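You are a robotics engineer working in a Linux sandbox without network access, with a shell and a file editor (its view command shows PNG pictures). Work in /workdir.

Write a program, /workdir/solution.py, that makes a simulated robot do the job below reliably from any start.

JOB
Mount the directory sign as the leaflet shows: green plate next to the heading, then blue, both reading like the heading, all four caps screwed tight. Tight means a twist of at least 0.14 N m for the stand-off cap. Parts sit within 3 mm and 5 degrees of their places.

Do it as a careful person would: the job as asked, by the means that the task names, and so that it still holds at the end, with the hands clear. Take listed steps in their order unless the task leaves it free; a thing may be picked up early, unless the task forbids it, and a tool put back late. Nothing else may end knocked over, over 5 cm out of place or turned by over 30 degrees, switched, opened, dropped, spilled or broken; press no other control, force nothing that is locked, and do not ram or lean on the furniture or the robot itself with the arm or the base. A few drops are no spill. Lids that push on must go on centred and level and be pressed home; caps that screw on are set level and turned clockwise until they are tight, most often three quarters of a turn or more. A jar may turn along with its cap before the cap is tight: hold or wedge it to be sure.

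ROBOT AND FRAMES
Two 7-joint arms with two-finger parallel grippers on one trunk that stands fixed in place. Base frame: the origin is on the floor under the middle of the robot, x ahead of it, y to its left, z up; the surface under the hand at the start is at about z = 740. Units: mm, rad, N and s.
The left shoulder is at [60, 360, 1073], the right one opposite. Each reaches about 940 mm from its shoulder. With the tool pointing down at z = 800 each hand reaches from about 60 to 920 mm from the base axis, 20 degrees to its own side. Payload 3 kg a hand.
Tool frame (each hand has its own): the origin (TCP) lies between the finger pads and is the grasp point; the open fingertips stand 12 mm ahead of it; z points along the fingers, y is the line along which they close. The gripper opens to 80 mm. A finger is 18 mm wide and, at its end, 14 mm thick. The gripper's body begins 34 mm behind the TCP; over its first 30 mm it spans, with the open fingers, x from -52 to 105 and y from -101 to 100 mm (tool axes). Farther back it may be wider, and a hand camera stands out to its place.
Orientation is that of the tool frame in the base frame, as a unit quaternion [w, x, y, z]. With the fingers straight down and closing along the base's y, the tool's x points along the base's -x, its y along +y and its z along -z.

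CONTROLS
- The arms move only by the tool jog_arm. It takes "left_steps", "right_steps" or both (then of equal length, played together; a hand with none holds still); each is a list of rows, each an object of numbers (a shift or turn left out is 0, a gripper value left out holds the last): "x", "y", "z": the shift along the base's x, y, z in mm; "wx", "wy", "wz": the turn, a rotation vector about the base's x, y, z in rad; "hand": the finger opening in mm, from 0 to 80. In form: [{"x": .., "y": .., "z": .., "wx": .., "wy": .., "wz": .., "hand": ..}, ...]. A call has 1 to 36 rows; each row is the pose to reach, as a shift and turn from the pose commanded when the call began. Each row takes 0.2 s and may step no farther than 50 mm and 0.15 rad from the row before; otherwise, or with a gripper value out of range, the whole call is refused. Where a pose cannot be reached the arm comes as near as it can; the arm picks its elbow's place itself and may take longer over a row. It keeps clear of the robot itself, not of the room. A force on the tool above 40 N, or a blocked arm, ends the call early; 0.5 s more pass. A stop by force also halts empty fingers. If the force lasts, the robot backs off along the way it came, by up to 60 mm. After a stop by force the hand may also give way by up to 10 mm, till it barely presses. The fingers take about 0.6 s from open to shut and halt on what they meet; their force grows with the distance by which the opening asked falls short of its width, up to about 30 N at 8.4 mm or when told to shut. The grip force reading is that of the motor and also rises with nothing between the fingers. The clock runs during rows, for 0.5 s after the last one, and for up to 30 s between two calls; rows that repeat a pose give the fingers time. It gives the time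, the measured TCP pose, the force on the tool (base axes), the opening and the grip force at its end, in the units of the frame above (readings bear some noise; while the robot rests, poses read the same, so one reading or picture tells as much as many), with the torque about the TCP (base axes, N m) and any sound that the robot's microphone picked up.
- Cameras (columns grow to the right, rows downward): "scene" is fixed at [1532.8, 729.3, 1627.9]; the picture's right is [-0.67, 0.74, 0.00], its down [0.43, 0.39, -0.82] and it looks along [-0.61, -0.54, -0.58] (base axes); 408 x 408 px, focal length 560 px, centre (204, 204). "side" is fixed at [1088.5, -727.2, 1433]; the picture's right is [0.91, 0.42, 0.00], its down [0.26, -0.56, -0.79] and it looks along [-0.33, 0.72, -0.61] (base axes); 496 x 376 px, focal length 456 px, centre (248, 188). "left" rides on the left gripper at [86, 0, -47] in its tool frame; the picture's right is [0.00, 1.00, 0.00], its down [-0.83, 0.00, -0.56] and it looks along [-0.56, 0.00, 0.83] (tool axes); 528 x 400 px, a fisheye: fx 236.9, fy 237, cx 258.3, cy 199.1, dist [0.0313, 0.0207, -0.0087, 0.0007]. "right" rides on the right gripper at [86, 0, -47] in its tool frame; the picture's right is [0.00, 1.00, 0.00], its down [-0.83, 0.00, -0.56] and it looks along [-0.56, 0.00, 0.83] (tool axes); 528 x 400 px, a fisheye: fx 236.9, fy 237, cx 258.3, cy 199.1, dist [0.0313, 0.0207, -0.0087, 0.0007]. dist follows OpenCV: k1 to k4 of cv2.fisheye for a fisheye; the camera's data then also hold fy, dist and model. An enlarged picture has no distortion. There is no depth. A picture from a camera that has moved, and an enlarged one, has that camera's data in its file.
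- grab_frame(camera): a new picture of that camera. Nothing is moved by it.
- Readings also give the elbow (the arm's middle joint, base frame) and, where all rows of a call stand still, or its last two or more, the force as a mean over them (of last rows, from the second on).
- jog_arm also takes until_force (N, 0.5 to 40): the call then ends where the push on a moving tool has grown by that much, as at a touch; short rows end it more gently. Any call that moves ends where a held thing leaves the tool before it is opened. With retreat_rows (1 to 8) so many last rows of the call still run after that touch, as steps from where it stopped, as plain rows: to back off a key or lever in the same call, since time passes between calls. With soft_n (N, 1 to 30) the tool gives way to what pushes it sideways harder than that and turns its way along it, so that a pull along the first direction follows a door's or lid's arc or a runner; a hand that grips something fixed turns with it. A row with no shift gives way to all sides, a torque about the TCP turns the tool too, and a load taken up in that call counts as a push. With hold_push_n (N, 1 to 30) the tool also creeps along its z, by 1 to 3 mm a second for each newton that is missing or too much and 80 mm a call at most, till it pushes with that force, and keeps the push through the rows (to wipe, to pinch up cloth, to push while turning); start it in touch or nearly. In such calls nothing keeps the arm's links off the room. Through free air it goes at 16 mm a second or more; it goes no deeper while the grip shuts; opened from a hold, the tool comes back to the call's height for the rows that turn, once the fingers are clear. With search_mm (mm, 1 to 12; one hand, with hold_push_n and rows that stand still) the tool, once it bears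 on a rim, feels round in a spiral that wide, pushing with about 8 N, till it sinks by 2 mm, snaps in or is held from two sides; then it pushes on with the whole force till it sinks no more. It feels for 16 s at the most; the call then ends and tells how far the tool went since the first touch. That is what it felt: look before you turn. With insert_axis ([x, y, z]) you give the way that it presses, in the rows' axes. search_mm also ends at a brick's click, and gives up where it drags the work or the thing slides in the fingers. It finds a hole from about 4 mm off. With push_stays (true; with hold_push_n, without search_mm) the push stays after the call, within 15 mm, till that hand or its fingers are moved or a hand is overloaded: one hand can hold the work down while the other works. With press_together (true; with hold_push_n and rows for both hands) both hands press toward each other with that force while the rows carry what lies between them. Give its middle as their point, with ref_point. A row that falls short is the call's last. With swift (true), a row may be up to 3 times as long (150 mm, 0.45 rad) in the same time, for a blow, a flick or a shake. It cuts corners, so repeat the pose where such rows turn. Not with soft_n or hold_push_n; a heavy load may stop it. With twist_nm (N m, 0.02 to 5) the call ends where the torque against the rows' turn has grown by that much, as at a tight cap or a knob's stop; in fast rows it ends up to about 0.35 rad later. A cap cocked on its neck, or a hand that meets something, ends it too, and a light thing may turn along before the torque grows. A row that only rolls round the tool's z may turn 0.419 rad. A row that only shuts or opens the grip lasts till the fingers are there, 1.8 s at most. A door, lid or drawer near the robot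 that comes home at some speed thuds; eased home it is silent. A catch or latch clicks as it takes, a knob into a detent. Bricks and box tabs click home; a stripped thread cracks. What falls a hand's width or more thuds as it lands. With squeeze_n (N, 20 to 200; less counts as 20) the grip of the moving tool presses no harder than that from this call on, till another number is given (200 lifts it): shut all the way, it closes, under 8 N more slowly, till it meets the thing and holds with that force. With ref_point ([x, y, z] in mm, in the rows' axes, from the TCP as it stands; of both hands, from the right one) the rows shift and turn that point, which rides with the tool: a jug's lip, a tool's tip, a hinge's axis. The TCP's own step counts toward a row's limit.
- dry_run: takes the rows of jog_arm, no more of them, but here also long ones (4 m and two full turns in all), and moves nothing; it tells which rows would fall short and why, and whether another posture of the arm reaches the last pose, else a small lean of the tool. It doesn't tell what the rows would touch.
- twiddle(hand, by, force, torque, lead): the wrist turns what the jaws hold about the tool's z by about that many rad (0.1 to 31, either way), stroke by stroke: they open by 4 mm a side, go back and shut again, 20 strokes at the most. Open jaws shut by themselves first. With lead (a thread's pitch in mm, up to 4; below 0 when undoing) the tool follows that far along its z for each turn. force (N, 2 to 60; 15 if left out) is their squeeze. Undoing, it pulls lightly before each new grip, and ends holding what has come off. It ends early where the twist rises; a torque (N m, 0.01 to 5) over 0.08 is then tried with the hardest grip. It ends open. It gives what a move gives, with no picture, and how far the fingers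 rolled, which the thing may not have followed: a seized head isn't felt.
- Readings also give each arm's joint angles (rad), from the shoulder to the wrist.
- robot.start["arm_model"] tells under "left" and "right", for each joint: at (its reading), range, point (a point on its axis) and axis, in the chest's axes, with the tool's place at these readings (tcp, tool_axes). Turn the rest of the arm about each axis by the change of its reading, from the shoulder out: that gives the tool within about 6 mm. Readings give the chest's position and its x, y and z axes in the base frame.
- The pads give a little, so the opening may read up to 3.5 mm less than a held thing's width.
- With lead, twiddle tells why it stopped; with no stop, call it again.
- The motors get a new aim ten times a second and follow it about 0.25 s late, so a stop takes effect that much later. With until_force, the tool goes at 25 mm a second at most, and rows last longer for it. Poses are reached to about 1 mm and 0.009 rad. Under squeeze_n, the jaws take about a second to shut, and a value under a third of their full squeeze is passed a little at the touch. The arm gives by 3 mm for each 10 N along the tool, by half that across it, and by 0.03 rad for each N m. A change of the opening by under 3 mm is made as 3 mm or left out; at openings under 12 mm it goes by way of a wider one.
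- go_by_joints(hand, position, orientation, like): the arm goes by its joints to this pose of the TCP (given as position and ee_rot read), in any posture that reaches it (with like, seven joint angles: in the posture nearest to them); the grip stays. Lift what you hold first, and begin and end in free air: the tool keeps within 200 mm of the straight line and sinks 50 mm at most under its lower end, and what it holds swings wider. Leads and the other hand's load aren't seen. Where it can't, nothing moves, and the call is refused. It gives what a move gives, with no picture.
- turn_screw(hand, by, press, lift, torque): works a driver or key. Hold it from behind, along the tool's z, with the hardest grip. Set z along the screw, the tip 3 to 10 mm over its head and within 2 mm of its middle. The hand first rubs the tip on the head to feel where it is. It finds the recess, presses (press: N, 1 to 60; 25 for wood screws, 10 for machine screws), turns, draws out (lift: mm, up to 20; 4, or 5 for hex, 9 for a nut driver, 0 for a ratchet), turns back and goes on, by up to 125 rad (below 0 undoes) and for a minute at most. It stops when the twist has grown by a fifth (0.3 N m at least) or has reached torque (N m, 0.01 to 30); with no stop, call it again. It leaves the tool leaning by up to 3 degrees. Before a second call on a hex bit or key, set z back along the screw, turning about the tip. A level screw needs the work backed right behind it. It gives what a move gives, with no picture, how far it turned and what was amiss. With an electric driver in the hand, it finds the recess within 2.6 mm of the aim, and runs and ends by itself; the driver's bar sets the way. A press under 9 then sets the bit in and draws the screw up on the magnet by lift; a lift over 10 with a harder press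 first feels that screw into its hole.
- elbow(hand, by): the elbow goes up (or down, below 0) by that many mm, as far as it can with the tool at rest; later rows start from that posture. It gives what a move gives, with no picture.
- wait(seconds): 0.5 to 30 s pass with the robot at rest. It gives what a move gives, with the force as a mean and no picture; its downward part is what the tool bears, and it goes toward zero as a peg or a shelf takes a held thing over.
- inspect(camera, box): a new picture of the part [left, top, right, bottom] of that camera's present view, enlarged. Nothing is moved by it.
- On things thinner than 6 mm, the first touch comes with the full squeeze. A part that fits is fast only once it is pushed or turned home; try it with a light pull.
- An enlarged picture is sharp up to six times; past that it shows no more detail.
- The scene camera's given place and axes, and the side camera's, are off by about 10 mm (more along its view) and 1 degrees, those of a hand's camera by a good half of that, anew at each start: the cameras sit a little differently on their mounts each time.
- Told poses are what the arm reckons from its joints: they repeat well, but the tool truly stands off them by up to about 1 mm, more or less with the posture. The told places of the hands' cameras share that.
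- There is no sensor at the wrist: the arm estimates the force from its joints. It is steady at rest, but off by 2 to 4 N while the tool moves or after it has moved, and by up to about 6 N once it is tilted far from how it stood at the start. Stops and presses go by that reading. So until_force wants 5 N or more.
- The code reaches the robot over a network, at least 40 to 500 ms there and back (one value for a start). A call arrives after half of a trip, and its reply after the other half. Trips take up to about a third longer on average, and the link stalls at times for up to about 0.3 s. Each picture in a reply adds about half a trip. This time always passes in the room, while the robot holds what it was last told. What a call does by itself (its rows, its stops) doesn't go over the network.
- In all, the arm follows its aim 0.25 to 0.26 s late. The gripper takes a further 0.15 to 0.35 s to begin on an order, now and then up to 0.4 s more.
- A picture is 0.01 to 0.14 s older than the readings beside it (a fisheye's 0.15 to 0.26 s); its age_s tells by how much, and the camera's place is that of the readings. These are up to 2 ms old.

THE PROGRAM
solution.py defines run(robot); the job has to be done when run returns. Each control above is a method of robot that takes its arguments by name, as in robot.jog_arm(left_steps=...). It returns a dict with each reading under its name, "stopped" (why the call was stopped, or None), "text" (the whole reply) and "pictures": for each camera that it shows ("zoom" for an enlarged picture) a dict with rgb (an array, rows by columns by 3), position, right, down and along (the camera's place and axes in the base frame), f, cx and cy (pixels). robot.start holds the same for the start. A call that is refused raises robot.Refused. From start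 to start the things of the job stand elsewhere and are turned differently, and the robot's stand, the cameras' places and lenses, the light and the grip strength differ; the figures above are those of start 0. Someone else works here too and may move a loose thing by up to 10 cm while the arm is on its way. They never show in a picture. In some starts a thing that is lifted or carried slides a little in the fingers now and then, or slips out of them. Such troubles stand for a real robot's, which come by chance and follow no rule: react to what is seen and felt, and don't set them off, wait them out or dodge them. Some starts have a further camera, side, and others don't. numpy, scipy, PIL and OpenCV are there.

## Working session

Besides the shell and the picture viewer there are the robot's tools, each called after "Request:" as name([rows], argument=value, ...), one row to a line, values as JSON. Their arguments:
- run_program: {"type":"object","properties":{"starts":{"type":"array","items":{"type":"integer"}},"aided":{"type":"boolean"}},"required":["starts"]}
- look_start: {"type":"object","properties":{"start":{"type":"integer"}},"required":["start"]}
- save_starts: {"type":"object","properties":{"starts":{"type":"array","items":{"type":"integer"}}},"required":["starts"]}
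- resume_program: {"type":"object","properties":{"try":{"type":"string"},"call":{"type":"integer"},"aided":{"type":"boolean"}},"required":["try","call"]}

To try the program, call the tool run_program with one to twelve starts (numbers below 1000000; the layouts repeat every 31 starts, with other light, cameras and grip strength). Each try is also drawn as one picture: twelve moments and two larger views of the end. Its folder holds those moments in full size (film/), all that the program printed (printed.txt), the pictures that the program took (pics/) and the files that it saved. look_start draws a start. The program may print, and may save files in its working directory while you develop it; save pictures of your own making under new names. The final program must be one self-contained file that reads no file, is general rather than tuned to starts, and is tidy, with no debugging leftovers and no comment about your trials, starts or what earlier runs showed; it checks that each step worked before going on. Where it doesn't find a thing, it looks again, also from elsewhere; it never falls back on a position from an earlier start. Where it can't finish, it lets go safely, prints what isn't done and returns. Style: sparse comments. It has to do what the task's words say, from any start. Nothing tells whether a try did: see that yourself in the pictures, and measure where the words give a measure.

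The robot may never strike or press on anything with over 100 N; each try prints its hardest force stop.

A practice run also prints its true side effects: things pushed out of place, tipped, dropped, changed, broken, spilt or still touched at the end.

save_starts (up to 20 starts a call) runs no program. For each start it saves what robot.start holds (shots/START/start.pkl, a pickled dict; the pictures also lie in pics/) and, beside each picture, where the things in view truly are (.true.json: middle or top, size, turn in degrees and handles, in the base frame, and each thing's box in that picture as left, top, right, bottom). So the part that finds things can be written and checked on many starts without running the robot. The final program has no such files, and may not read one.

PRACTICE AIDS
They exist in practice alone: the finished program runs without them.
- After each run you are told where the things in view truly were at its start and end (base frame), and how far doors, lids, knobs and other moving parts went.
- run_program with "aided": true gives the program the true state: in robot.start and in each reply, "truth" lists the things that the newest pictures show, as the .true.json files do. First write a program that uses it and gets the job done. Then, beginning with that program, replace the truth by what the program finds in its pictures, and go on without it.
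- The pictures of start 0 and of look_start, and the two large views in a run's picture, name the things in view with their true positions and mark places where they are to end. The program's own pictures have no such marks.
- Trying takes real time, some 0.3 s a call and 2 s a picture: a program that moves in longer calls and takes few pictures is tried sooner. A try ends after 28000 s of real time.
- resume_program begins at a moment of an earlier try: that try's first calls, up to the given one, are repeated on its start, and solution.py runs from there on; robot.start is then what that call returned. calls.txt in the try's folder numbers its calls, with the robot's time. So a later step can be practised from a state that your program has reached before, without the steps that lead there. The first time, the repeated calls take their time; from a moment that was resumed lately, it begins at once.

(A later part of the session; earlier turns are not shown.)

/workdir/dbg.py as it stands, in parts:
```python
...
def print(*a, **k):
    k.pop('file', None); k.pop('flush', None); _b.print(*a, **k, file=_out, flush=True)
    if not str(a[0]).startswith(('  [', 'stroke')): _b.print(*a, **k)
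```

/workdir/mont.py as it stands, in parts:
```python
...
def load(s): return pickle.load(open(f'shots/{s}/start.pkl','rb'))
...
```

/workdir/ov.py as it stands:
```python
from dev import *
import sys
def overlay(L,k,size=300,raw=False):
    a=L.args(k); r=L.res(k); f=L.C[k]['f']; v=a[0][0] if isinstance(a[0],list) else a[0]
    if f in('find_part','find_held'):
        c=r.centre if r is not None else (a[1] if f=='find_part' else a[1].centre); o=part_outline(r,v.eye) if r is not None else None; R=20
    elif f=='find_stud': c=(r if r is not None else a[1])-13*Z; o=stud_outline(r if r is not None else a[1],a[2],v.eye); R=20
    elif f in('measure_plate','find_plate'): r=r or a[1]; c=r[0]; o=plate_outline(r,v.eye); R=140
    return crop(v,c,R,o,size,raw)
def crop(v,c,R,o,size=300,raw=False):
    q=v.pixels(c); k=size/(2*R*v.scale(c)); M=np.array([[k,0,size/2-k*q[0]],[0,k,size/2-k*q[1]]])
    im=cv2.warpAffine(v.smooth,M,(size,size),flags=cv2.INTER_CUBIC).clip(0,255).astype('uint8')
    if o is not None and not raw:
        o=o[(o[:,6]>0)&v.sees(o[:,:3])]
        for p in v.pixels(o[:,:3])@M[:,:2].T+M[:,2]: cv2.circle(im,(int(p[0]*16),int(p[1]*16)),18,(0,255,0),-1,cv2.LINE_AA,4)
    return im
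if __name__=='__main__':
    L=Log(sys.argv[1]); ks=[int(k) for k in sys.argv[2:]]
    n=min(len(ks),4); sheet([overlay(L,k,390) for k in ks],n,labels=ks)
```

```bash
cd /workdir && cat src/p8_job.py
```

```text
# ---------------------------------------------------------------- the job

TRIES = 9
PITCH = 1.0
CAP_SET = STUD_TOP - 4
SURVEY_STOPS = [(480, 200), (610, 200), (740, 200)]
NUDGES = [(0, 0), (1.2, 0), (-1.2, 0), (0, 0), (0, 1.1), (0, -1.1), (2.3, 0), (-2.3, 0)]


class Job:
    def __init__(self, robot):
        self.world = World()
        link = Link(robot)
        self.arms = [Arm(link, self.world, name) for name in ("left", "right")]
        self.active = self.arms[0]
        self.surveys, self.overview = 0, []
        self.way_back = None

    def move(self, arm, pose, opening=None):
        for other in self.arms:
            if other is not arm:
                other.park()
        self.active = arm
        arm.travel(pose, opening)

    def by_nearness(self, point):
        return sorted(self.arms, key=lambda arm: apart(point, arm.shoulder) - 120 * (arm is self.active))

    def go_and_see(self, point, height, arms=None):
        """Brings a camera to see a point from about that height of the hand, unless one does already."""
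        arm = self.active
        if (arm in (arms or self.arms) and arm.has_in_view(arm.pose, point) and arm.pose[0][2] > point[2] + 25
                and np.linalg.norm(arm.camera(arm.pose).eye - point) < 1.3 * (height + 50 - point[2]) + 20):
            return arm
        for extra, arm in product((0, 60, 150), arms or self.by_nearness(point)):
            found = lookouts(arm, point, height + extra)
            if found:
                self.move(arm, min(found, key=lambda option: option[0])[1])
                return arm
        raise Unreachable("no camera can be brought to look there")

    # Finding

    def survey(self):
        """Looks the table over, from other standpoints each time, and finds the large things."""
        world, overview = self.world, {}
        aside = 35 * level(2.4 * self.surveys) * (self.surveys > 0)
        self.surveys += 1
        for arm in sorted(self.arms, key=lambda arm: arm is not self.active):
            overview[arm] = []
            for x, y in SURVEY_STOPS:
                self.move(arm, (np.array([x, arm.side * y, HIGH]) + aside, tool_axes(0)), 80)
                overview[arm].append(arm.frame())
        views = self.overview = sum(overview.values(), [])
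        world.panel = find_panel(views, world.panel)
        world.leaflet = find_leaflet(views, world.panel)
        if not all(arm.calibrated for arm in self.arms):
            for arm in reversed(overview):
                self.calibrate(arm, overview[arm])
            world.leaflet, world.leaflet_margin = find_leaflet(views, world.panel), 6
        world.boards = find_boards(views)

    def calibrate(self, arm, overview):
        world, near = self.world, []
        options = [(lookouts(arm, world.stud(index), STUD_TOP + 40), index) for index in range(4)]
        found, index = max(options, key=lambda o: len(o[0]) - 0.03 * apart(world.stud(o[1]), arm.shoulder))
        if not found:
            raise Miss(f"the {arm.name} camera cannot be brought near the panel")
        for _, pose in found[len(found) // 6], found[len(found) // 2], found[-1 - len(found) // 6]:
            self.move(arm, pose)
            near += [arm.frame(), arm.zoom(world.stud(index, STUD_TOP - 15), 35)]
        arm.mount, world.panel = fit_mount(overview, near, world.panel)
        arm.calibrated = True
        for view in overview:
            view.correct(arm.mount)

    def find_plates(self):
        world, views = self.world, self.overview
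        world.plates = {name: turn_to_read(views, find_plate(views, name), name)
                        for name in PLATE_ROW if name not in world.mounted}
        if world.boards and world.plates and world.rack is None:
            world.rack = min(world.boards, key=lambda board: apart(board[0], world.plates["blue"][0]))

    def find_parts(self):
        """Keeps the barrels and caps that are still in their places and looks for the others."""
        world = self.world
        for view in self.overview:
            view.blockers = [world.leaflet_face()] + [((centre, np.eye(3)), np.array([radius, radius, height / 2]))
                                                      for centre, radius, height in world.posts()]
        blobs = find_blobs(self.overview, world.floor, world.likelihood)
        world.parts = [part for part in world.parts if any(apart(part.centre, spot) < 12 for spot in blobs)]
        wanted = 8 - sum(map(len, world.filled.values()))
        del blobs[wanted + 14:]
        while blobs and len(world.parts) < wanted:
            likely = range(min(wanted - len(world.parts), len(blobs)))
            spot = blobs.pop(min(likely, key=lambda i: apart(blobs[i], self.active.pose[0])))
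            if all(apart(spot, part.centre) > 14 for part in world.parts):
                with suppress(Unreachable):
                    self.identify(spot, (BARREL, CAP))

    def identify(self, spot, kinds):
        world = self.world
        part = find_part(self.go_and_see(spot, 885 + 45 * (self.surveys % 2)).zoom(spot, 28), spot, kinds, world.floor)
        taken = [other.centre for other in world.parts] + [world.stud(index) for index in range(4)]
        if part and all(apart(part.centre, place) > 9 for place in taken):
            world.parts.append(part)
        else:
            world.empty_spots.append(spot)

    def measure_panel(self, arm):
        """Measures the panel at both ends."""
        world, views = self.world, []
        for side in (-1, 1):
            ends = to_world(world.panel, [[side * STUD_SPAN, row, 15] for row in (RULE_ROW, PLATE_ROW["blue"])])
            views.append(self.go_and_see(ends.mean(0), 890, [arm]).zoom(ends, 25))
            views[-1].blockers = [(world.plate_seat(name), PLATE_HALF - 0.2) for name in world.mounted]
        floors = [world.stud_floor(index) for index in range(4)]
        shifts = [best_shift(view, panel_outline(world.panel, floors, view.eye), 14)[0] for view in views]
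        twist = (shifts[1] - shifts[0]) @ world.panel[1][:, 1] / (2 * STUD_SPAN)
        guess = nudged(world.panel, np.r_[np.mean(shifts, 0) @ world.panel[1], twist * Z])
        panel, share = fit_flat(views, guess, lambda frame, eye: panel_outline(frame, floors, eye), FINE)
        if share < 0.5:
            raise Miss("the panel is not where it was")
        world.panel = panel

    def sees_on_stud(self, kind, index):
        """Whether a barrel or cap sits level on that stud. This is noted, and the panel's place corrected by it."""
        world = self.world
        centre = world.stud(index, (PANEL_TOP if kind is BARREL else PLATE_TOP + 1.5) + kind.height / 2)
        view = self.go_and_see(centre, 830).zoom(centre, 20)
        part = best_part(view, [Part(kind, centre, Z)], 9, [2, 2, 2, 0.1, 0.1, 0.1])
        if part is None or apart(part.centre, centre) > 8 or abs(part.centre[2] - centre[2]) > 4 or part.tilt > 0.15:
            world.filled[kind].discard(index)
            return False
        world.filled[kind].add(index)
        world.panel = shifted(world.panel, at_height(fit_part(view, part, [1, 1, 1, 0, 0, 0]).centre - centre, 0))
        return True

    def sees_mounted(self, name):
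        seat = self.world.plate_seat(name)
        view = self.go_and_see(seat[0], 930).zoom(to_world(seat, corners(PLATE_HALF)), 12)
        plate, share = fit_plate([view], seat, [2, 2, 3, 0.03, 0.03, 0.01], (10, 7, 5, 3, 2))
        ends = [[-STUD_SPAN, 0, 0], [STUD_SPAN, 0, 0]]
        return share > 0.55 and np.abs(to_world(plate, ends) - to_world(seat, ends)).max() < 3.5

    # Handling

    def close_on(self, grasp):
        arm = grasp.arm
        arm.glide(backed_off(grasp.pose, 24))
        if arm.lower(grasp.pose) > 2.5 and arm.lower(grasp.pose) > 2.5:
            raise Miss("the fingers met something on their way down")
        arm.grip(grasp.width)

    def pick(self, grasp, part):
        """Takes a part, unless from close by it is seen to stand otherwise than the grasp was made for."""
        arm, world = grasp.arm, self.world
        self.move(arm, backed_off(grasp.pose, 45), grasp.width + PLAY)
        seen = find_part(arm.zoom(part.centre, 24), part.centre, [part.kind], world.floor)
        world.parts.remove(part)
        if seen is None:
            raise Miss(f"the {part.kind.name} is not where it was")
        spin = swing(part.axis, seen.axis * (np.sign(seen.axis @ part.axis) if part.kind is BARREL else 1))
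        if np.linalg.norm(spin) > 0.15 or np.linalg.norm(seen.centre - part.centre) > 5:
            world.parts.append(seen)
            return False
        grasp.pose = seen.centre + turn(spin) @ (grasp.pose[0] - part.centre), turn(spin) @ grasp.pose[1]
        self.close_on(grasp)
        arm.load = seen.seen_from(arm.pose)
        arm.rise(30)
        return True

    def look_in_hand(self, arm, *also):
        expected = arm.load.placed(arm.pose)
        view = arm.zoom([expected.centre, *also], 18)
        arm.load = find_held(view, expected).seen_from(arm.pose)
        return view

    def set_down(self, arm, takers):
        near = arm.pose[0]
        for _ in range(3):
            pose = set_down_pose(arm, arm.load, takers, near)
            if pose is None:
                raise Miss(f"there is no free spot for the {arm.load.kind.name}")
            self.move(arm, backed_off(pose, 35))
            before, near = arm.load, pose[0]
            with suppress(Miss):
                self.look_in_hand(arm)
            if np.linalg.norm(arm.load.centre - before.centre) < 2 and abs(arm.load.axis @ before.axis) > 0.99:
                break
        arm.lower(shifted(pose, -3.5 * Z))
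        part = arm.load.placed(arm.pose)
        arm.release(arm.width + PLAY)
        arm.glide(backed_off(arm.pose, 45))
        self.identify(part.centre, [part.kind])

    def shift_part(self, kind, takers):
        """Stands a part upright, or more nearly so, where one of the takers can lift it along its axis."""
        options = []
        for arm, part in product(self.arms, self.world.parts):
            for grasp in part_grasps(arm, part, PITCHES)[:60:1 if part.tilt > 0.8 else 6] if part.kind is kind else []:
                tilt, _ = landing(part.seen_from(grasp.pose))
                way = min(apart(part.centre, taker.shoulder) for taker in takers)
                options.append((grasp.cost + 60 * tilt + 0.02 * way, grasp, part))
        for _, grasp, part in sorted(options, key=lambda option: option[0])[:6]:
            if set_down_pose(grasp.arm, part.seen_from(grasp.pose), takers, part.centre) is not None:
                if self.pick(grasp, part):
                    self.set_down(grasp.arm, takers)
                return
        self.world.parts = [part for part in self.world.parts if part.kind is not kind]
        raise Miss(f"no {kind.name} is found within reach")

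    def fetch(self, kind, index):
        """Takes a part along its axis, with an arm that can work at the stud."""
        world = self.world
        takers = stud_workers(self.arms, index)
        if not takers:
            raise Miss("the stud is out of reach")
        for _ in range(8):
            options = [(grasp, part) for arm, part in product(takers, world.parts)
                       if part.kind is kind and part.tilt < 0.6 for grasp in part_grasps(arm, part, [0])[:1]]
            if not options:
                self.shift_part(kind, takers)
                continue
            grasp, part = min(options, key=lambda o: o[0].cost + 10 * (o[0].arm is not self.active)
                              + 0.01 * apart(o[1].centre, world.stud(index)))
            if self.pick(grasp, part):
                return grasp.arm
        raise Miss(f"no {kind.name} could be stood upright")

    def lower_into_place(self, arm, pose_for, look, depth):
        """Lowers the load over something of that depth; if it bears on top, looks again and tries beside it."""
        for nudge in NUDGES:
            for _ in range(3):
                self.move(arm, pose_for(depth + 19))
                look()
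                if mismatch(arm.pose, pose_for(depth + 19)) < 5:
                    break
            aside = arm.pose[1][:, :2] @ nudge * [1, 1, 0]
            arm.glide(shifted(pose_for(depth + 5), aside))
            arm.lower(shifted(pose_for(-2), aside))
            if arm.pose[0][2] - pose_for(0)[0][2] < 0.3 * depth:
                return
        raise Miss("what is held does not go down")

    def slip_over_stud(self, arm, index, yaws, seat):
        """Sets the held part on a stud, with its foot at the height seat and the hand at one of the yaws."""
        world, now = self.world, arm.coordinates(arm.pose)[5]
        upright = tool_axes(min(yaws, key=lambda yaw: abs(yaw - now)))

        def pose_for(height):
            axes = turn(swing(upright @ arm.load.axis, Z)) @ upright
            return world.stud(index, seat + height) - axes @ arm.load.foot, axes

        def look():
            tip = world.stud(index)
            view = self.look_in_hand(arm, tip - 10 * Z)
            world.panel = shifted(world.panel, find_stud(view, tip, world.stud_floor(index)) - tip)

        if world.mounted:
            # A cap is carried along its plate, so that it cannot fall into the gaps beside it.
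            end = np.sign(to_local(world.panel, arm.pose[0])[0]) * STUD_SPAN - STUDS[index][0]
            with suppress(Unreachable):
                self.move(arm, shifted(pose_for(STUD_TOP - seat + 19), end * world.panel[1][:, 0]))
        self.lower_into_place(arm, pose_for, look, STUD_TOP - seat)

    def lay_plate(self, arm, seat):
        def pose_for(height):
            return compose(shifted(seat, height * Z), relative(arm.load[1], (0 * Z, np.eye(3))))

        def look():
            name, held = arm.load
            plate = measure_plate(arm.frame(), compose(arm.pose, held), [4, 1, 2, 0.02, 0.1, 0.02], (20, 14, 9, 6, 4, 3))
            arm.load = name, relative(arm.pose, plate)

        self.lower_into_place(arm, pose_for, look, STUD_TOP - BARREL_TOP)
        arm.release(arm.width + 8)
        arm.rise(50)

    # The steps of the leaflet

    def draw_panel_near(self):
        world = self.world
        for _ in range(5):
            if within_reach(self.arms):
                return
            arm, index, pose, shift = plan_drag(self.arms)
            tip = world.stud(index)
            self.move(arm, (tip + 35 * Z, pose[1]), 18)
            off = find_stud(arm.zoom(tip - 12 * Z, 22), tip, world.stud_floor(index)) - tip
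            self.close_on(Grasp(arm, shifted(pose, off), 2 * STUD_RADIUS, 0))
            arm.glide(shifted(arm.pose, shift), pace=8)
            arm.release(18)
            arm.rise(40)
            world.panel = dragged(shifted(world.panel, off), index, shift)[-1]
            world.panel = find_panel([self.go_and_see(world.panel[0], 960).frame()], world.panel)
            self.measure_panel(self.active)
        raise Miss("the panel is out of reach")

    def mount_barrel(self, index):
        arm = self.fetch(BARREL, index)
        self.slip_over_stud(arm, index, turning_range(arm, index)[2:-2], PANEL_TOP)
        arm.release(arm.width + PLAY)
        arm.rise(50)

    def mount_plate(self, name):
        world = self.world
        grasp = plate_grasp(self.arms, name)
        if grasp is None:
            raise Miss(f"the {name} plate cannot be reached")
        arm = grasp.arm
        self.measure_panel(arm)
        self.move(arm, backed_off(grasp.pose, 80), grasp.width + 16)
        plate = measure_plate(arm.frame(), world.plates[name], [4, 4, 2, 0.05, 0.02, 0.03], (12, 8, 5, 3, 2))
        grasp.pose = compose(plate, relative(world.plates[name], grasp.pose))
        self.close_on(grasp)
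        del world.plates[name]
        self.way_back, arm.load = plate, (name, relative(arm.pose, plate))
        arm.rise(45)
        self.lay_plate(arm, world.plate_seat(name))

    def mount_cap(self, index):
        if index not in self.world.filled[CAP]:
            arm = self.fetch(CAP, index)
            self.slip_over_stud(arm, index, turning_range(arm, index)[5:], CAP_SET)
            centre, arm.load = arm.load.placed(arm.pose).centre, None
            hold = relative((centre, np.eye(3)), arm.pose)
            arm.follow([compose((centre, turn(-angle * Z)), hold) for angle in np.linspace(0.125, 1.25, 10)])
            arm.release(arm.width + PLAY)
            arm.rise(25)
        self.tighten(index)

    def tighten(self, index):
        """Screws a cap down stroke by stroke, until the hardest grip slips on it."""
        world = self.world
        ranges = {arm: turning_range(arm, index) for arm in self.arms}
        arm = max(ranges, key=lambda arm: len(ranges[arm]) + 6 * (arm is self.active and len(ranges[arm]) > 5))
        yaws, turned, stops = ranges[arm], 1.0, 0
        if len(yaws) < 6:
            raise Miss("the cap is out of reach")
        self.move(arm, (world.stud(index, CAP_SET + GRIP_HEIGHT + 25), tool_axes(yaws[-1])), 2 * CAP.radius + PLAY)
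        if not self.sees_on_stud(CAP, index):
            raise Miss("the cap is not on its stud")
        for _ in range(40):
            foot = max(CAP_SET - PITCH * turned / (2 * np.pi), PLATE_TOP)
            start = world.stud(index, foot + GRIP_HEIGHT), tool_axes(yaws[-1])
            if arm.pose[0][2] > start[0][2] + 5:
                arm.lower(start)
            arm.glide(start)
            arm.grip(2 * CAP.radius)
            # The twist reading is rough: only several early stops in a row tell that the cap may be home.
            if stops >= 3 or turned > 25:
                stops = 0
                if arm.overrun() > 0.07:
                    world.tight.add(index)
                    return arm.rise(25)
                continue
            sweep = yaws[-1] - yaws[0]
            stroke = arm.roll(sweep, PITCH * sweep / (2 * np.pi) * (foot > PLATE_TOP), twist_nm=0.2)
            turned, stops = turned + stroke, (stops + 1) * (stroke < 1)
            arm.release(2 * CAP.radius + PLAY)
            arm.roll(-stroke)
        raise Miss("the cap does not get tight")

    # Trying and trying again

    def let_go(self):
        """Puts down what is held, opens the fingers and lifts them clear."""
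        arm = self.active
        if arm.load is not None:
            try:
                arm.rise(max(STUD_TOP + 35 - arm.pose[0][2], 5))
                if isinstance(arm.load, Part):
                    return self.set_down(arm, self.arms)
                return self.lay_plate(arm, self.way_back)
            except Miss as miss:
                print(f"Trouble in putting down: {miss}.")
        arm.release(min(arm.opening + 12, 80))
        arm.glide(backed_off(arm.pose, max(STUD_TOP + 45 - arm.pose[0][2], 5)))

    def get_ready(self):
        self.find_plates()
        self.find_parts()
        self.draw_panel_near()

    def attempt(self, task, action, done):
        """Does a step and checks it. After a miss, everything is looked for anew."""
        for count in range(TRIES):
            try:
                if count:
                    self.let_go()
                if count or not self.surveys:
                    self.survey()
                    if count and done():
                        return
                    self.get_ready()
                action()
                if done():
                    return
                raise Miss("it is not seen to be done")
            except Miss as miss:
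                print(f"Trouble in {task}: {miss}.")
        raise Stuck(task)

    def run(self):
        world = self.world
        self.attempt("finding the things", lambda: None, lambda: len(world.parts) > 2 and within_reach(self.arms))
        supply = np.mean([part.centre for part in world.parts], 0)
        shoulder = min((arm.shoulder for arm in self.arms), key=lambda shoulder: apart(shoulder, supply))
        order = sorted(range(4), key=lambda index: -apart(world.stud(index), shoulder))
        for index in order:
            self.attempt("mounting a barrel", lambda: self.mount_barrel(index), lambda: self.sees_on_stud(BARREL, index))
        for name in PLATE_ROW:
            self.attempt(f"mounting the {name} plate", lambda: self.mount_plate(name), lambda: self.sees_mounted(name))
            world.plates.pop(name, None)
            world.mounted.append(name)
        for index in order:
            self.attempt("screwing on a cap", lambda: self.mount_cap(index),
                         lambda: self.sees_on_stud(CAP, index) and index in world.tight)

    def unfinished(self):
        world = self.world
        counts = [(4 - len(world.filled[BARREL]), "barrels not mounted"), (4 - len(world.tight), "caps not tight")]
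        return ([f"{count} {what}" for count, what in counts if count]
                + [f"the {name} plate not mounted" for name in PLATE_ROW if name not in world.mounted])


def run(robot):
    job = Job(robot)
    try:
        job.run()
    except Stuck as step:
        print(f"Gave up {step}.")
        with suppress(Miss):
            job.let_go()
    for arm in job.arms:
        with suppress(Miss):
            arm.park()
    print("Not done: " + ", ".join(job.unfinished()) + "." if job.unfinished() else "The sign is mounted.")
```

```bash
cd /workdir && cat x_tight.py dbg.py dev.py mk tr t20.py; ls; ls runs | tail -20
```

```text
class _End(Exception): pass
_t0 = Job.tighten
def _cap(arm):
    return min((t for t in _S['truth'] if t['name'] == 'stand-off cap'), key=lambda t: apart(t['centre'], arm.pose[0]))['yaw']
def _tighten(self, index):
    _t0(self, index)
    arm = self.active; yaws = turning_range(arm, index); rec = []
    start = self.world.stud(index, PLATE_TOP + GRIP_HEIGHT), tool_axes(yaws[-1] - 1.2)
    arm.glide(shifted(start, 20 * Z)); arm.lower(start)
    def note(tag): rec.append((tag, np.degrees(arm.coordinates(arm.pose)[5]), _cap(arm), float(arm.reading('torque')[2]), arm.opening, float(arm.reading('grip_force'))))
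    for rep in range(4):
        arm.glide((start[0], tool_axes(yaws[-1] - 1.2 + 0.13 * rep))); note('open'); arm.grip(22); note('shut')
        arm.roll(-0.8); note('undone'); arm.release(32); arm.roll(0.1); arm.grip(22); note('shut')
        for i in range(46): arm.roll(0.035); note(f'f{rep}')
        arm.release(32); note('open')
    for rep in range(8):
        arm.glide((start[0], tool_axes(yaws[-1] - 0.3 - 0.066 * rep))); note('open'); arm.grip(22); note('shut')
        arm.roll(0.15); note('short'); arm.release(32); arm.roll(-0.15); arm.grip(22); note('shut')
        if rep % 2: arm.overrun(); note('overrun')
        else: arm.jog(np.outer(np.linspace(0.08, 1.2, 15), np.r_[0 * Z, arm.pose[1][:, 2]]), 32, 10); note('sweep')
    _pk.dump(rec, open('rec.pkl', 'wb'))
    raise _End
Job.tighten = _tighten


# ================= DEV ONLY =================
import pickle as _pk, traceback as _tb, time as _time
np.set_printoptions(precision=2, suppress=True, linewidth=200)
_RAW = []
_LOG, _CALLS, _S = [], [], dict(n=0, truth=None, link=None, cpu=0)
def _plain(o):
    if isinstance(o, View): return ('view', o._id, o._mount.copy())
    if isinstance(o, Part): return ('part', o.kind.name, o.centre.copy(), o.axis.copy())
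    if isinstance(o, Kind): return ('kind', o.name)
    if isinstance(o, (list, tuple)): return type(o)(_plain(i) for i in o)
    if isinstance(o, dict): return {k: _plain(v) for k, v in o.items()}
    if callable(o) or isinstance(o, (Arm, Grasp)): return None
    return o
def _p(*a): print(f"  [{_S['n']} t{_S['link'].state['t']:.0f}]", *a, flush=True)
_c0 = Link.call
def _call(self, control, **k):
    _S['link'] = self
    r = _c0(self, control, **k); _S['n'] += 1
    if r.get('truth'): _S['truth'] = r['truth']
    _RAW.append((control, k, {a: b for a, b in r.items() if a not in ('pictures', 'truth', 'arm_model')}))
    if r.get('stopped') and 'until_force' not in k and 'twist_nm' not in k: _p('STOP', r['stopped'][:100])
    extra = {a: b for a, b in r.items() if not a.startswith(('left', 'right', 'chest', 'stopped')) and a not in ('t', 'text', 'stopped', 'truth', 'pictures', 'arm_model') and b}
    if extra: _p('EXTRA', extra)
    if 'heard' in r.get('text', '') or 'sound' in r.get('text', ''): _p('SOUND', r['text'][-300:])
    return r
Link.call = _call
_v0, _corr = View.__init__, Camera.correct
def _correct(self, mount): self._mount = np.array(mount); _corr(self, mount)
Camera.correct = _correct
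def _vinit(self, picture, tool, opening, mount):
    _v0(self, picture, tool, opening, mount); self._id = len(_LOG)
    _LOG.append(dict(pic=picture, tool=tool, opening=opening, mount=np.array(mount), truth=_S['truth'], call=_S['n']))
View.__init__ = _vinit
def _near(name, c):
    T = [t for t in _S['truth'] or [] if name in t['name'] and 'centre' in t]
    if not T: return ''
    t = min(T, key=lambda t: np.linalg.norm(np.array(t['centre']) - c))
    return f"err {c - t['centre']} tilt {t.get('tilt')} yaw {t.get('yaw')}"
def _show(name, a, r):
    if isinstance(r, Part):
        return f"{r.kind.name} {r.centre} tilt {np.degrees(r.tilt):.1f} m {match(a[0], part_outline(r, a[0].eye)):.2f} {_near(r.kind.name, r.centre)}"
    if name == 'find_stud': return f"{r} shift {r - a[1]} m {match(a[0], stud_outline(r, a[2], a[0].eye)):.2f}"
    if name == 'fit_mount': return f"mount {r[0] * [1, 1, 1, 57.3, 57.3, 57.3]} panel {r[1][0]} {np.degrees(heading(r[1][1][:, 0])):.2f}"
    if isinstance(r, tuple) and len(r) == 2 and np.shape(r[1]) == (3, 3):
        return f"{r[0]} yaw {np.degrees(heading(r[1][:, 0])):.2f} tilt {np.degrees(np.arccos(min(r[1][2, 2], 1))):.1f} " + _near({'measure_plate': 'door plate', 'find_plate': 'door plate', 'find_panel': 'panel'}.get(name, '--'), r[0])
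    if name == 'find_blobs': return str([tuple(int(v) for v in b[:2]) for b in r])
    if name == 'find_boards': return str([b[0][:2].round() for b in r])
    return str(r)
def _wrap(name):
    f = globals()[name]
    def g(*a, **k):
        rec = dict(f=name, a=_plain(a), call=_S['n']); _CALLS.append(rec); t0 = _time.process_time()
        ids = [v._id for v in (a[0] if isinstance(a[0], list) else [a[0]])]
        try: r = f(*a, **k)
        except Miss as m: _p(f'#{len(_CALLS) - 1}', name, ids, 'MISS', m); raise
        rec['r'] = _plain(r); _p(f'#{len(_CALLS) - 1}', name, ids, _show(name, a, r), f'({_time.process_time() - t0:.1f}s)')
        return r
    globals()[name] = g
for _n in ('find_panel', 'find_leaflet', 'find_boards', 'find_plate', 'turn_to_read', 'find_blobs', 'find_part', 'find_held', 'find_stud', 'measure_plate', 'fit_mount'): _wrap(_n)
def _trace(cls, name, show=lambda self, a, r: r):
    f = getattr(cls, name)
    def g(self, *a, **k):
        r = f(self, *a, **k); _p(name, show(self, a, r)); return r
    setattr(cls, name, g)
def _st(arm): return f"{arm.name} {arm.pose[0]} yaw {arm.coordinates(arm.pose)[5]:.2f} F {arm.reading('ft_force')} op {arm.opening} g {arm.reading('grip_force')}"
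_trace(Arm, 'lower', lambda s, a, r: f"short {r:.1f} {_st(s)}")
_trace(Arm, 'overrun', lambda s, a, r: f"{r:.3f} g {_S.get('g')} {_near('cap', s.pose[0])} {_near('panel', s.world.panel[0])}")
def _rollshow(s, a, r): return f"{a[0]:.2f} -> {r:.2f} {_near('cap', s.pose[0])}"
_r0 = Arm.roll
def _roll(self, *a, **k):
    r = _r0(self, *a, **k)
    if k: _S['g'] = self.reading('grip_force'); _p('stroke', _rollshow(self, a, r))
    return r
Arm.roll = _roll
_trace(Arm, 'grip', lambda s, a, r: _st(s))
_trace(Job, 'measure_panel', lambda s, a, r: f"{s.world.panel[0]} {np.degrees(heading(s.world.panel[1][:, 0])):.2f} {_near('panel', s.world.panel[0])}")
_trace(Job, 'sees_on_stud', lambda s, a, r: f"{a[0].name} {a[1]} {r} panel {s.world.panel[0]}")
_trace(Job, 'sees_mounted')
_run = run
def run(robot):
    try: _run(robot)
    except Exception: _tb.print_exc(file=__import__('sys').stdout)
    finally: _pk.dump(dict(views=_LOG, calls=_CALLS, raw=_RAW), open('log.pkl', 'wb'))
import builtins as _b
_out = open('trace.txt', 'w')
def print(*a, **k):
    k.pop('file', None); k.pop('flush', None); _b.print(*a, **k, file=_out, flush=True)
    if not str(a[0]).startswith(('  [', 'stroke')): _b.print(*a, **k)
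import glob,pickle,numpy as np,cv2
from PIL import Image
np.set_printoptions(precision=2,suppress=True,linewidth=170)
exec(compile(''.join(open(f).read() for f in sorted(glob.glob('/workdir/src/p*.py'))),'sol','exec'))
from lay import things
def toolof(r,h):
    q=r[h+'_ee_rot']; return np.array(r[h+'_position']),Rotation.from_quat([*q[1:],q[0]]).as_matrix()
def startviews(s):
    d=pickle.load(open(f'/workdir/shots/{s}/start.pkl','rb'))
    return [View(d['pictures'][h],toolof(d,h),80,np.zeros(6)) for h in('left','right')]
def logview(l,mount=np.zeros(6)): return View(l['pic'],toolof(l['read'],l['hand']),l['read'][l['hand']+'_opening'],mount)
def draw(v,o,col=(0,255,0),im=None):
    im=v.smooth.astype('uint8') if im is None else im; o=o[(o[:,6]>0)&v.sees(o[:,:3])]
    for q in v.pixels(o[:,:3]): cv2.circle(im,(int(round(q[0])),int(round(q[1]))),1,col,-1)
    return im
def sheet(ims,n,w=None,out='/workdir/v/a.png',labels=None):
    H=max(i.shape[0] for i in ims); W=max(i.shape[1] for i in ims); o=[]
    for k,i in enumerate(ims):
        b=np.zeros((H,W,3),'uint8'); b[:i.shape[0],:i.shape[1]]=i if i.ndim==3 else i[...,None]
        if w: b=cv2.resize(b,(w,int(w*H/W)),interpolation=3)
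        if labels: cv2.putText(b,str(labels[k]),(3,14),0,.45,(255,0,255))
        o.append(b)
    while len(o)%n: o.append(o[0]*0)
    Image.fromarray(np.vstack([np.hstack(o[i:i+n]) for i in range(0,len(o),n)])).save(out)
import re,ast
def truth_of(s):
    T=things(s%31)+things(s%31+31) if s%31<9 else things(s%31)
    o={}
    for t in T: o[(t['name'],tuple(t['centre']))]=t
    return list(o.values())
def runlog(s): return pickle.load(open(sorted(glob.glob(f'/workdir/runs/011_start{s}/log.pkl'))[-1],'rb'))
class Log:
    def __init__(s,name):
        s.dir=sorted(glob.glob(f'/workdir/runs/{name}*'))[-1]; d=pickle.load(open(s.dir+'/log.pkl','rb')); s.V,s.C,s.R=d['views'],d['calls'],d.get('raw')
    def view(s,i,mount=None):
        l=s.V[i]; return View(l['pic'],l['tool'],l['opening'],l['mount'] if mount is None else mount)
    def un(s,o):
        if isinstance(o,tuple) and len(o) and isinstance(o[0],str):
            if o[0]=='view': return s.view(o[1],o[2])
            if o[0]=='part': return Part(BARREL if o[1]=='barrel' else CAP,o[2],o[3])
            if o[0]=='kind': return BARREL if o[1]=='barrel' else CAP
        if isinstance(o,(list,tuple)): return type(o)(s.un(i) for i in o)
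        return o
    def args(s,k): return s.un(s.C[k]['a'])
    def res(s,k): return s.un(s.C[k].get('r'))
    def find(s,f): return [k for k,c in enumerate(s.C) if c['f']==f]
#!/bin/sh
# mk: final build; mk d: with logging
cat src/p*.py > solution.py
[ "$1" = d ] && cat dbg.py >> solution.py
[ -n "$2" ] && cat $2 >> solution.py
python3 -m py_compile solution.py && wc -l solution.py
#!/bin/sh
# tr RUN PATTERN BEFORE AFTER
grep -v "find_plate\|turn_to\|find_boards\|find_leaf\|^left\|^right\|EXTRA\|find_blobs\|stroke" runs/$1/trace.txt | sed 's/ ([0-9.]*s)$//; s/  */ /g; s/\[ /[/g' | grep -B${3:-6} -A${4:-2} -- "$2" | cut -c1-${5:-170}
from ov import *
from t6 import world_of
ims=[];lab=[]
w,_=world_of(1); w.plates={}
for run,k in (('015_start1',52),('015_start1',96),('015_start1',109),('015_start1',118),('015_start1',119),('015_start1',120)):
    L=Log(run); a=L.args(k); v=a[0]
    r=find_part(a[0],a[1],a[2],w.floor) if L.C[k]['f']=='find_part' else L.res(k)
    c=r.centre if r else a[1].centre if isinstance(a[1],Part) else a[1]
    print(k,L.C[k]['f'],v.eye,r and (r.centre,r.axis))
    ims+=[crop(v,c,20,r and part_outline(r,v.eye),260,raw) for raw in(True,False)]
sheet(ims[::2]+ims[1::2],6)
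__pycache__
b1.py
dbg.py
dev.py
e1.py
e2.py
e3.py
e4.py
e5.py
e6.py
e7.py
lay.py
mk
mont.py
ov.py
pics
runs
sh.py
shots
solution.py
src
src_015
start0
sub.py
t1.py
t10.py
t11.py
t12.py
t13.py
t14.py
t15.py
t16.py
t17.py
t18.py
t19.py
t2.py
t20.py
t3.py
t4.py
t5.py
t6.py
t7.py
t8.py
t9.py
tile.py
tmp_a.py
tr
v
vis0.py
x_tight.py
xb.py
011_start45
011_start46
011_start52
011_start53
011_start55
011_start59
011_start61
012_start3
013_start1
013_start3
014_start3
015_start0
015_start1
015_start3
015_start8
016_start0
016_start2
016_start3
016_start4
017_start2
```

```bash
cd /workdir && cat > t21.py <<'E'
import pickle,numpy as np
R=pickle.load(open('runs/017_start2/rec.pkl','rb'))
import itertools
for tag,g in itertools.groupby(R,lambda r:r[0]):
    g=list(g)
    if tag[0]=='f' and len(tag)==2:
        print(tag)
        print(' fing',' '.join(f'{r[1]:6.1f}' for r in g[::2]))
        print(' cap ',' '.join(f'{r[2]:6.1f}' for r in g[::2]))
        print(' Tz  ',' '.join(f'{r[3]:6.3f}' for r in g[::2]))
        print(' open',' '.join(f'{r[4]:6.1f}' for r in g[::2]))
    else:
        for r in g: print(tag, *(f'{x:.2f}' for x in r[1:]))
E
python3 t21.py
```

```text
open 124.97 35.00 0.06 32.20 0.10
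shut 124.97 35.00 0.13 21.30 25.70
undone 170.60 36.00 -0.10 21.20 25.50
shut 165.07 36.00 -0.01 21.20 26.20
f0
 fing  163.3  159.0  155.0  151.0  147.1  143.3  139.4  135.3  131.3  127.2  122.8  118.8  114.7  110.8  107.1  102.9   99.0   94.9   91.0   86.7   82.8   78.7   74.8
 cap    35.0   35.0   35.0   35.0   35.0   35.0   35.0   35.0   35.0   35.0   35.0   35.0   35.0   35.0   35.0   35.0   35.0   35.0   35.0   34.0   34.0   34.0   34.0
 Tz    0.100  0.110  0.090  0.010  0.070  0.100  0.160  0.250  0.180  0.140  0.070 -0.070 -0.020  0.040  0.140  0.220  0.200  0.160  0.260  0.150  0.030 -0.010  0.020
 open   21.3   21.3   21.2   21.1   20.9   20.7   20.9   21.1   21.2   21.3   21.3   21.2   21.1   20.9   20.7   20.9   21.1   21.2   21.3   21.3   21.2   21.1   20.9
open 72.59 34.00 -0.05 31.90 0.00
open 132.35 34.00 -0.03 31.90 0.00
shut 132.35 34.00 0.00 21.10 26.60
undone 178.17 35.00 -0.04 20.80 26.10
shut 172.32 35.00 -0.07 21.10 25.70
f1
 fing  170.7  166.7  162.6  158.4  154.3  150.2  146.4  142.2  138.5  134.6  130.6  126.5  122.3  118.2  114.2  110.1  106.1  102.3   98.3   94.3   90.3   86.3   82.0
 cap    35.0   34.0   34.0   34.0   34.0   34.0   34.0   34.0   34.0   34.0   34.0   34.0   34.0   34.0   34.0   34.0   34.0   34.0   34.0   34.0   33.0   33.0   33.0
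 Tz    0.170  0.240  0.150  0.140  0.030 -0.030 -0.040  0.150  0.180  0.200  0.150  0.010  0.070  0.060  0.100 -0.030  0.110  0.220  0.110  0.190  0.140  0.140  0.060
 open   21.1   21.2   21.3   21.3   21.2   21.1   20.9   20.7   20.9   21.1   21.2   21.3   21.3   21.2   21.1   20.9   20.7   20.9   21.1   21.2   21.3   21.3   21.2
open 80.02 33.00 -0.01 32.20 0.00
open 139.50 33.00 0.05 32.20 0.00
shut 139.50 33.00 0.04 20.80 26.50
undone 185.04 33.00 -0.10 21.10 25.90
shut 179.43 34.00 0.07 20.70 26.20
f2
 fing  178.1  174.2  169.9  166.0  161.9  157.6  153.8  149.7  145.6  141.6  137.8  133.8  129.8  125.6  121.4  117.5  113.3  109.3  105.5  101.8   97.7   93.4   89.5
 cap    34.0   33.0   33.0   33.0   33.0   33.0   33.0   33.0   33.0   33.0   33.0   33.0   33.0   33.0   33.0   33.0   33.0   33.0   33.0   32.0   32.0   32.0   32.0
 Tz    0.310  0.370  0.240  0.330  0.200  0.200  0.120  0.120  0.100  0.370  0.230  0.220  0.280  0.260  0.150  0.070  0.200  0.170  0.180  0.170  0.090  0.110  0.010
 open   20.7   20.8   21.1   21.2   21.3   21.3   21.2   21.1   20.9   20.8   20.8   21.1   21.1   21.3   21.3   21.2   21.1   20.9   20.7   20.8   21.1   21.2   21.3
open 87.00 32.00 -0.11 32.20 0.10
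open 147.12 32.00 0.01 32.20 0.10
shut 147.01 32.00 0.09 21.10 25.60
undone 192.97 32.00 -0.06 21.40 25.80
shut 187.11 32.00 -0.17 21.10 26.00
f3
 fing  185.2  181.4  177.4  173.7  169.6  165.4  161.4  157.3  153.4  149.1  145.1  141.0  137.3  133.2  129.4  125.3  121.1  116.9  112.7  109.1  105.0  101.3   97.1
 cap    32.0   32.0   32.0   32.0   32.0   32.0   32.0   32.0   32.0   32.0   32.0   32.0   32.0   32.0   32.0   32.0   31.0   31.0   31.0   31.0   31.0   31.0   31.0
 Tz    0.130  0.070  0.180  0.300  0.330  0.300  0.070  0.080  0.160  0.100  0.100  0.020  0.170  0.190  0.140  0.160  0.010  0.040  0.000  0.060  0.160  0.300  0.240
 open   21.1   20.9   20.7   20.8   21.1   21.2   21.3   21.3   21.2   21.1   20.9   20.8   20.8   21.1   21.1   21.3   21.3   21.2   21.1   20.9   20.7   20.8   21.1
open 94.62 31.00 0.06 32.10 0.10
open 176.45 31.00 -0.01 32.10 0.10
shut 176.33 31.00 -0.02 20.70 25.60
short 167.83 31.00 0.04 21.10 25.80
shut 175.99 31.00 -0.03 20.70 25.90
sweep 107.41 31.00 -0.06 32.10 0.00
open 172.55 31.00 0.07 32.10 0.00
shut 172.43 31.00 0.03 20.80 25.80
short 164.26 31.00 0.27 21.20 26.10
shut 172.43 31.00 0.02 20.80 26.10
overrun 166.79 31.00 -0.14 31.50 0.10
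open 168.75 31.00 -0.07 31.50 0.00
shut 168.75 31.00 0.06 21.10 26.10
short 160.30 31.00 0.06 21.30 25.80
shut 168.75 31.00 0.00 21.10 26.00
sweep 100.14 31.00 -0.08 32.40 0.10
open 164.94 31.00 -0.02 32.40 0.10
shut 164.94 31.00 0.06 21.10 25.90
short 156.57 31.00 0.09 21.30 26.40
shut 165.30 31.00 0.04 21.10 25.90
overrun 159.49 30.00 -0.06 32.50 0.10
open 161.36 30.00 -0.15 32.50 0.00
shut 161.36 30.00 -0.08 21.20 26.30
short 152.71 30.00 0.10 21.30 26.30
shut 161.36 30.00 0.11 21.20 25.90
sweep 92.51 30.00 0.04 31.60 0.00
open 157.85 30.00 0.07 31.60 0.10
shut 157.85 30.00 0.01 21.30 26.40
short 149.15 30.00 0.18 21.20 25.70
shut 157.74 30.00 0.13 21.30 25.70
overrun 151.76 30.00 0.05 32.40 0.10
open 153.65 30.00 0.09 32.40 0.00
shut 153.65 30.00 0.19 21.30 26.20
short 145.34 30.00 0.16 21.10 26.00
shut 153.87 30.00 0.03 21.30 26.20
sweep 85.22 30.00 0.00 32.40 0.00
open 149.87 30.00 0.03 32.40 0.00
shut 149.87 30.00 0.09 21.20 26.60
short 141.21 30.00 -0.03 20.90 26.20
shut 149.73 30.00 0.04 21.20 26.00
overrun 144.25 30.00 -0.04 32.10 0.10
```

```bash
cd /workdir; cat ov.py; sed -n 1,60p t6.py
```

```text
from dev import *
import sys
def overlay(L,k,size=300,raw=False):
    a=L.args(k); r=L.res(k); f=L.C[k]['f']; v=a[0][0] if isinstance(a[0],list) else a[0]
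    if f in('find_part','find_held'):
        c=r.centre if r is not None else (a[1] if f=='find_part' else a[1].centre); o=part_outline(r,v.eye) if r is not None else None; R=20
    elif f=='find_stud': c=(r if r is not None else a[1])-13*Z; o=stud_outline(r if r is not None else a[1],a[2],v.eye); R=20
    elif f in('measure_plate','find_plate'): r=r or a[1]; c=r[0]; o=plate_outline(r,v.eye); R=140
    return crop(v,c,R,o,size,raw)
def crop(v,c,R,o,size=300,raw=False):
    q=v.pixels(c); k=size/(2*R*v.scale(c)); M=np.array([[k,0,size/2-k*q[0]],[0,k,size/2-k*q[1]]])
    im=cv2.warpAffine(v.smooth,M,(size,size),flags=cv2.INTER_CUBIC).clip(0,255).astype('uint8')
    if o is not None and not raw:
        o=o[(o[:,6]>0)&v.sees(o[:,:3])]
        for p in v.pixels(o[:,:3])@M[:,:2].T+M[:,2]: cv2.circle(im,(int(p[0]*16),int(p[1]*16)),18,(0,255,0),-1,cv2.LINE_AA,4)
    return im
if __name__=='__main__':
    L=Log(sys.argv[1]); ks=[int(k) for k in sys.argv[2:]]
    n=min(len(ks),4); sheet([overlay(L,k,390) for k in ks],n,labels=ks)
from dev import *
import sys,time,copy
class FakeLink:
    def __init__(s,d): s.state=d
def world_of(s):
    T=truth_of(s); w=World(); w.leaflet_margin=6; g=lambda n:[t for t in T if t['name']==n]
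    F=lambda t,z,o=0:flat_frame(*t['centre'][:2],np.radians(t['yaw']+o),z)
    w.panel=F(g('directory panel')[0],PANEL_TOP)
    pb=g('plate board')[0]; w.rack=F(pb,746,90)
    w.boards=[w.rack,F(g('stand-off board')[0],746,90) if g('stand-off board') else flat_frame(750,385,0,746)]
    if g('directory leaflet'): w.leaflet=compose(F(g('directory leaflet')[0],741,-90),flat_frame(96,0,0,0))
    else: w.leaflet=find_leaflet(startviews(s),w.panel)
    w.plates={n:F(g(n+' door plate')[0],760.5) for n in PLATE_ROW}
    for k in (BARREL,CAP):
        for t in g('stand-off '+k.name):
            c=np.array(t['centre']); ax=Z.copy()
            if t['tilt']>60: ax=level(np.radians(t['yaw']+LY))
            elif t['tilt']>5:
                l=to_local(w.boards[1],c)[:2]; i=np.argmax(np.abs(l)-BOARD_HALF); d=w.boards[1][1][:,i]*np.sign(l[i])
                ax=np.cos(np.radians(t['tilt']))*Z+np.sin(np.radians(t['tilt']))*d
            w.parts.append(Part(k,c,ax))
    d=pickle.load(open(f'shots/{s}/start.pkl','rb')); L=FakeLink(d)
    return w,[Arm(L,w,n) for n in('left','right')]
LY=90
if __name__=='__main__':
  for s in map(int,sys.argv[1:]):
    t0=time.time(); w,A=world_of(s); o=[s]
    rng=lambda:' '.join('/'.join(str(len(turning_range(a,i))) for a in A) for i in range(4))
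    o.append(rng())
    for k in range(3):
        if within_reach(A): break
        try: a,i,ax,sh=plan_drag(A)
        except Miss as m: o.append('NODRAG'); break
        w.panel=dragged(w.panel,i,sh)[-1]; o+=['DRAG',a.name[0],i,sh[:2].round(),rng()]
    o.append('|')
    for n in PLATE_ROW: g=plate_grasp(A,n); o.append(g and f'{g.arm.name[0]}{g.cost:.0f}')
    o.append('|')
    for p in w.parts:
        r=''.join(f'{a.name[0]}{g[0].cost:.0f}' for a in A for g in [part_grasps(a,p,[0]) if p.tilt<.6 else []] if g)
        if not r:
            gs=[(g.cost+60*landing(p.seen_from(g.pose))[0],g) for a in A for g in part_grasps(a,p,PITCHES)[:30]]
            if gs:
                g=min(gs,key=lambda x:x[0])[1]; sd=set_down_pose(g.arm,p.seen_from(g.pose),A,p.centre)
                r=f'[{g.arm.name[0]}{g.cost:.0f} p{np.degrees(np.arccos(-g.pose[1][2,2])):.0f} t{np.degrees(landing(p.seen_from(g.pose))[0]):.0f} sp{g.arm.posture(g.pose)[0]:.0f}{"" if sd else " NOSPOT"}]'
            else: r=f'NONE{p.centre}'
        o.append(r)
    print(*o,round(time.time()-t0),flush=True)
```

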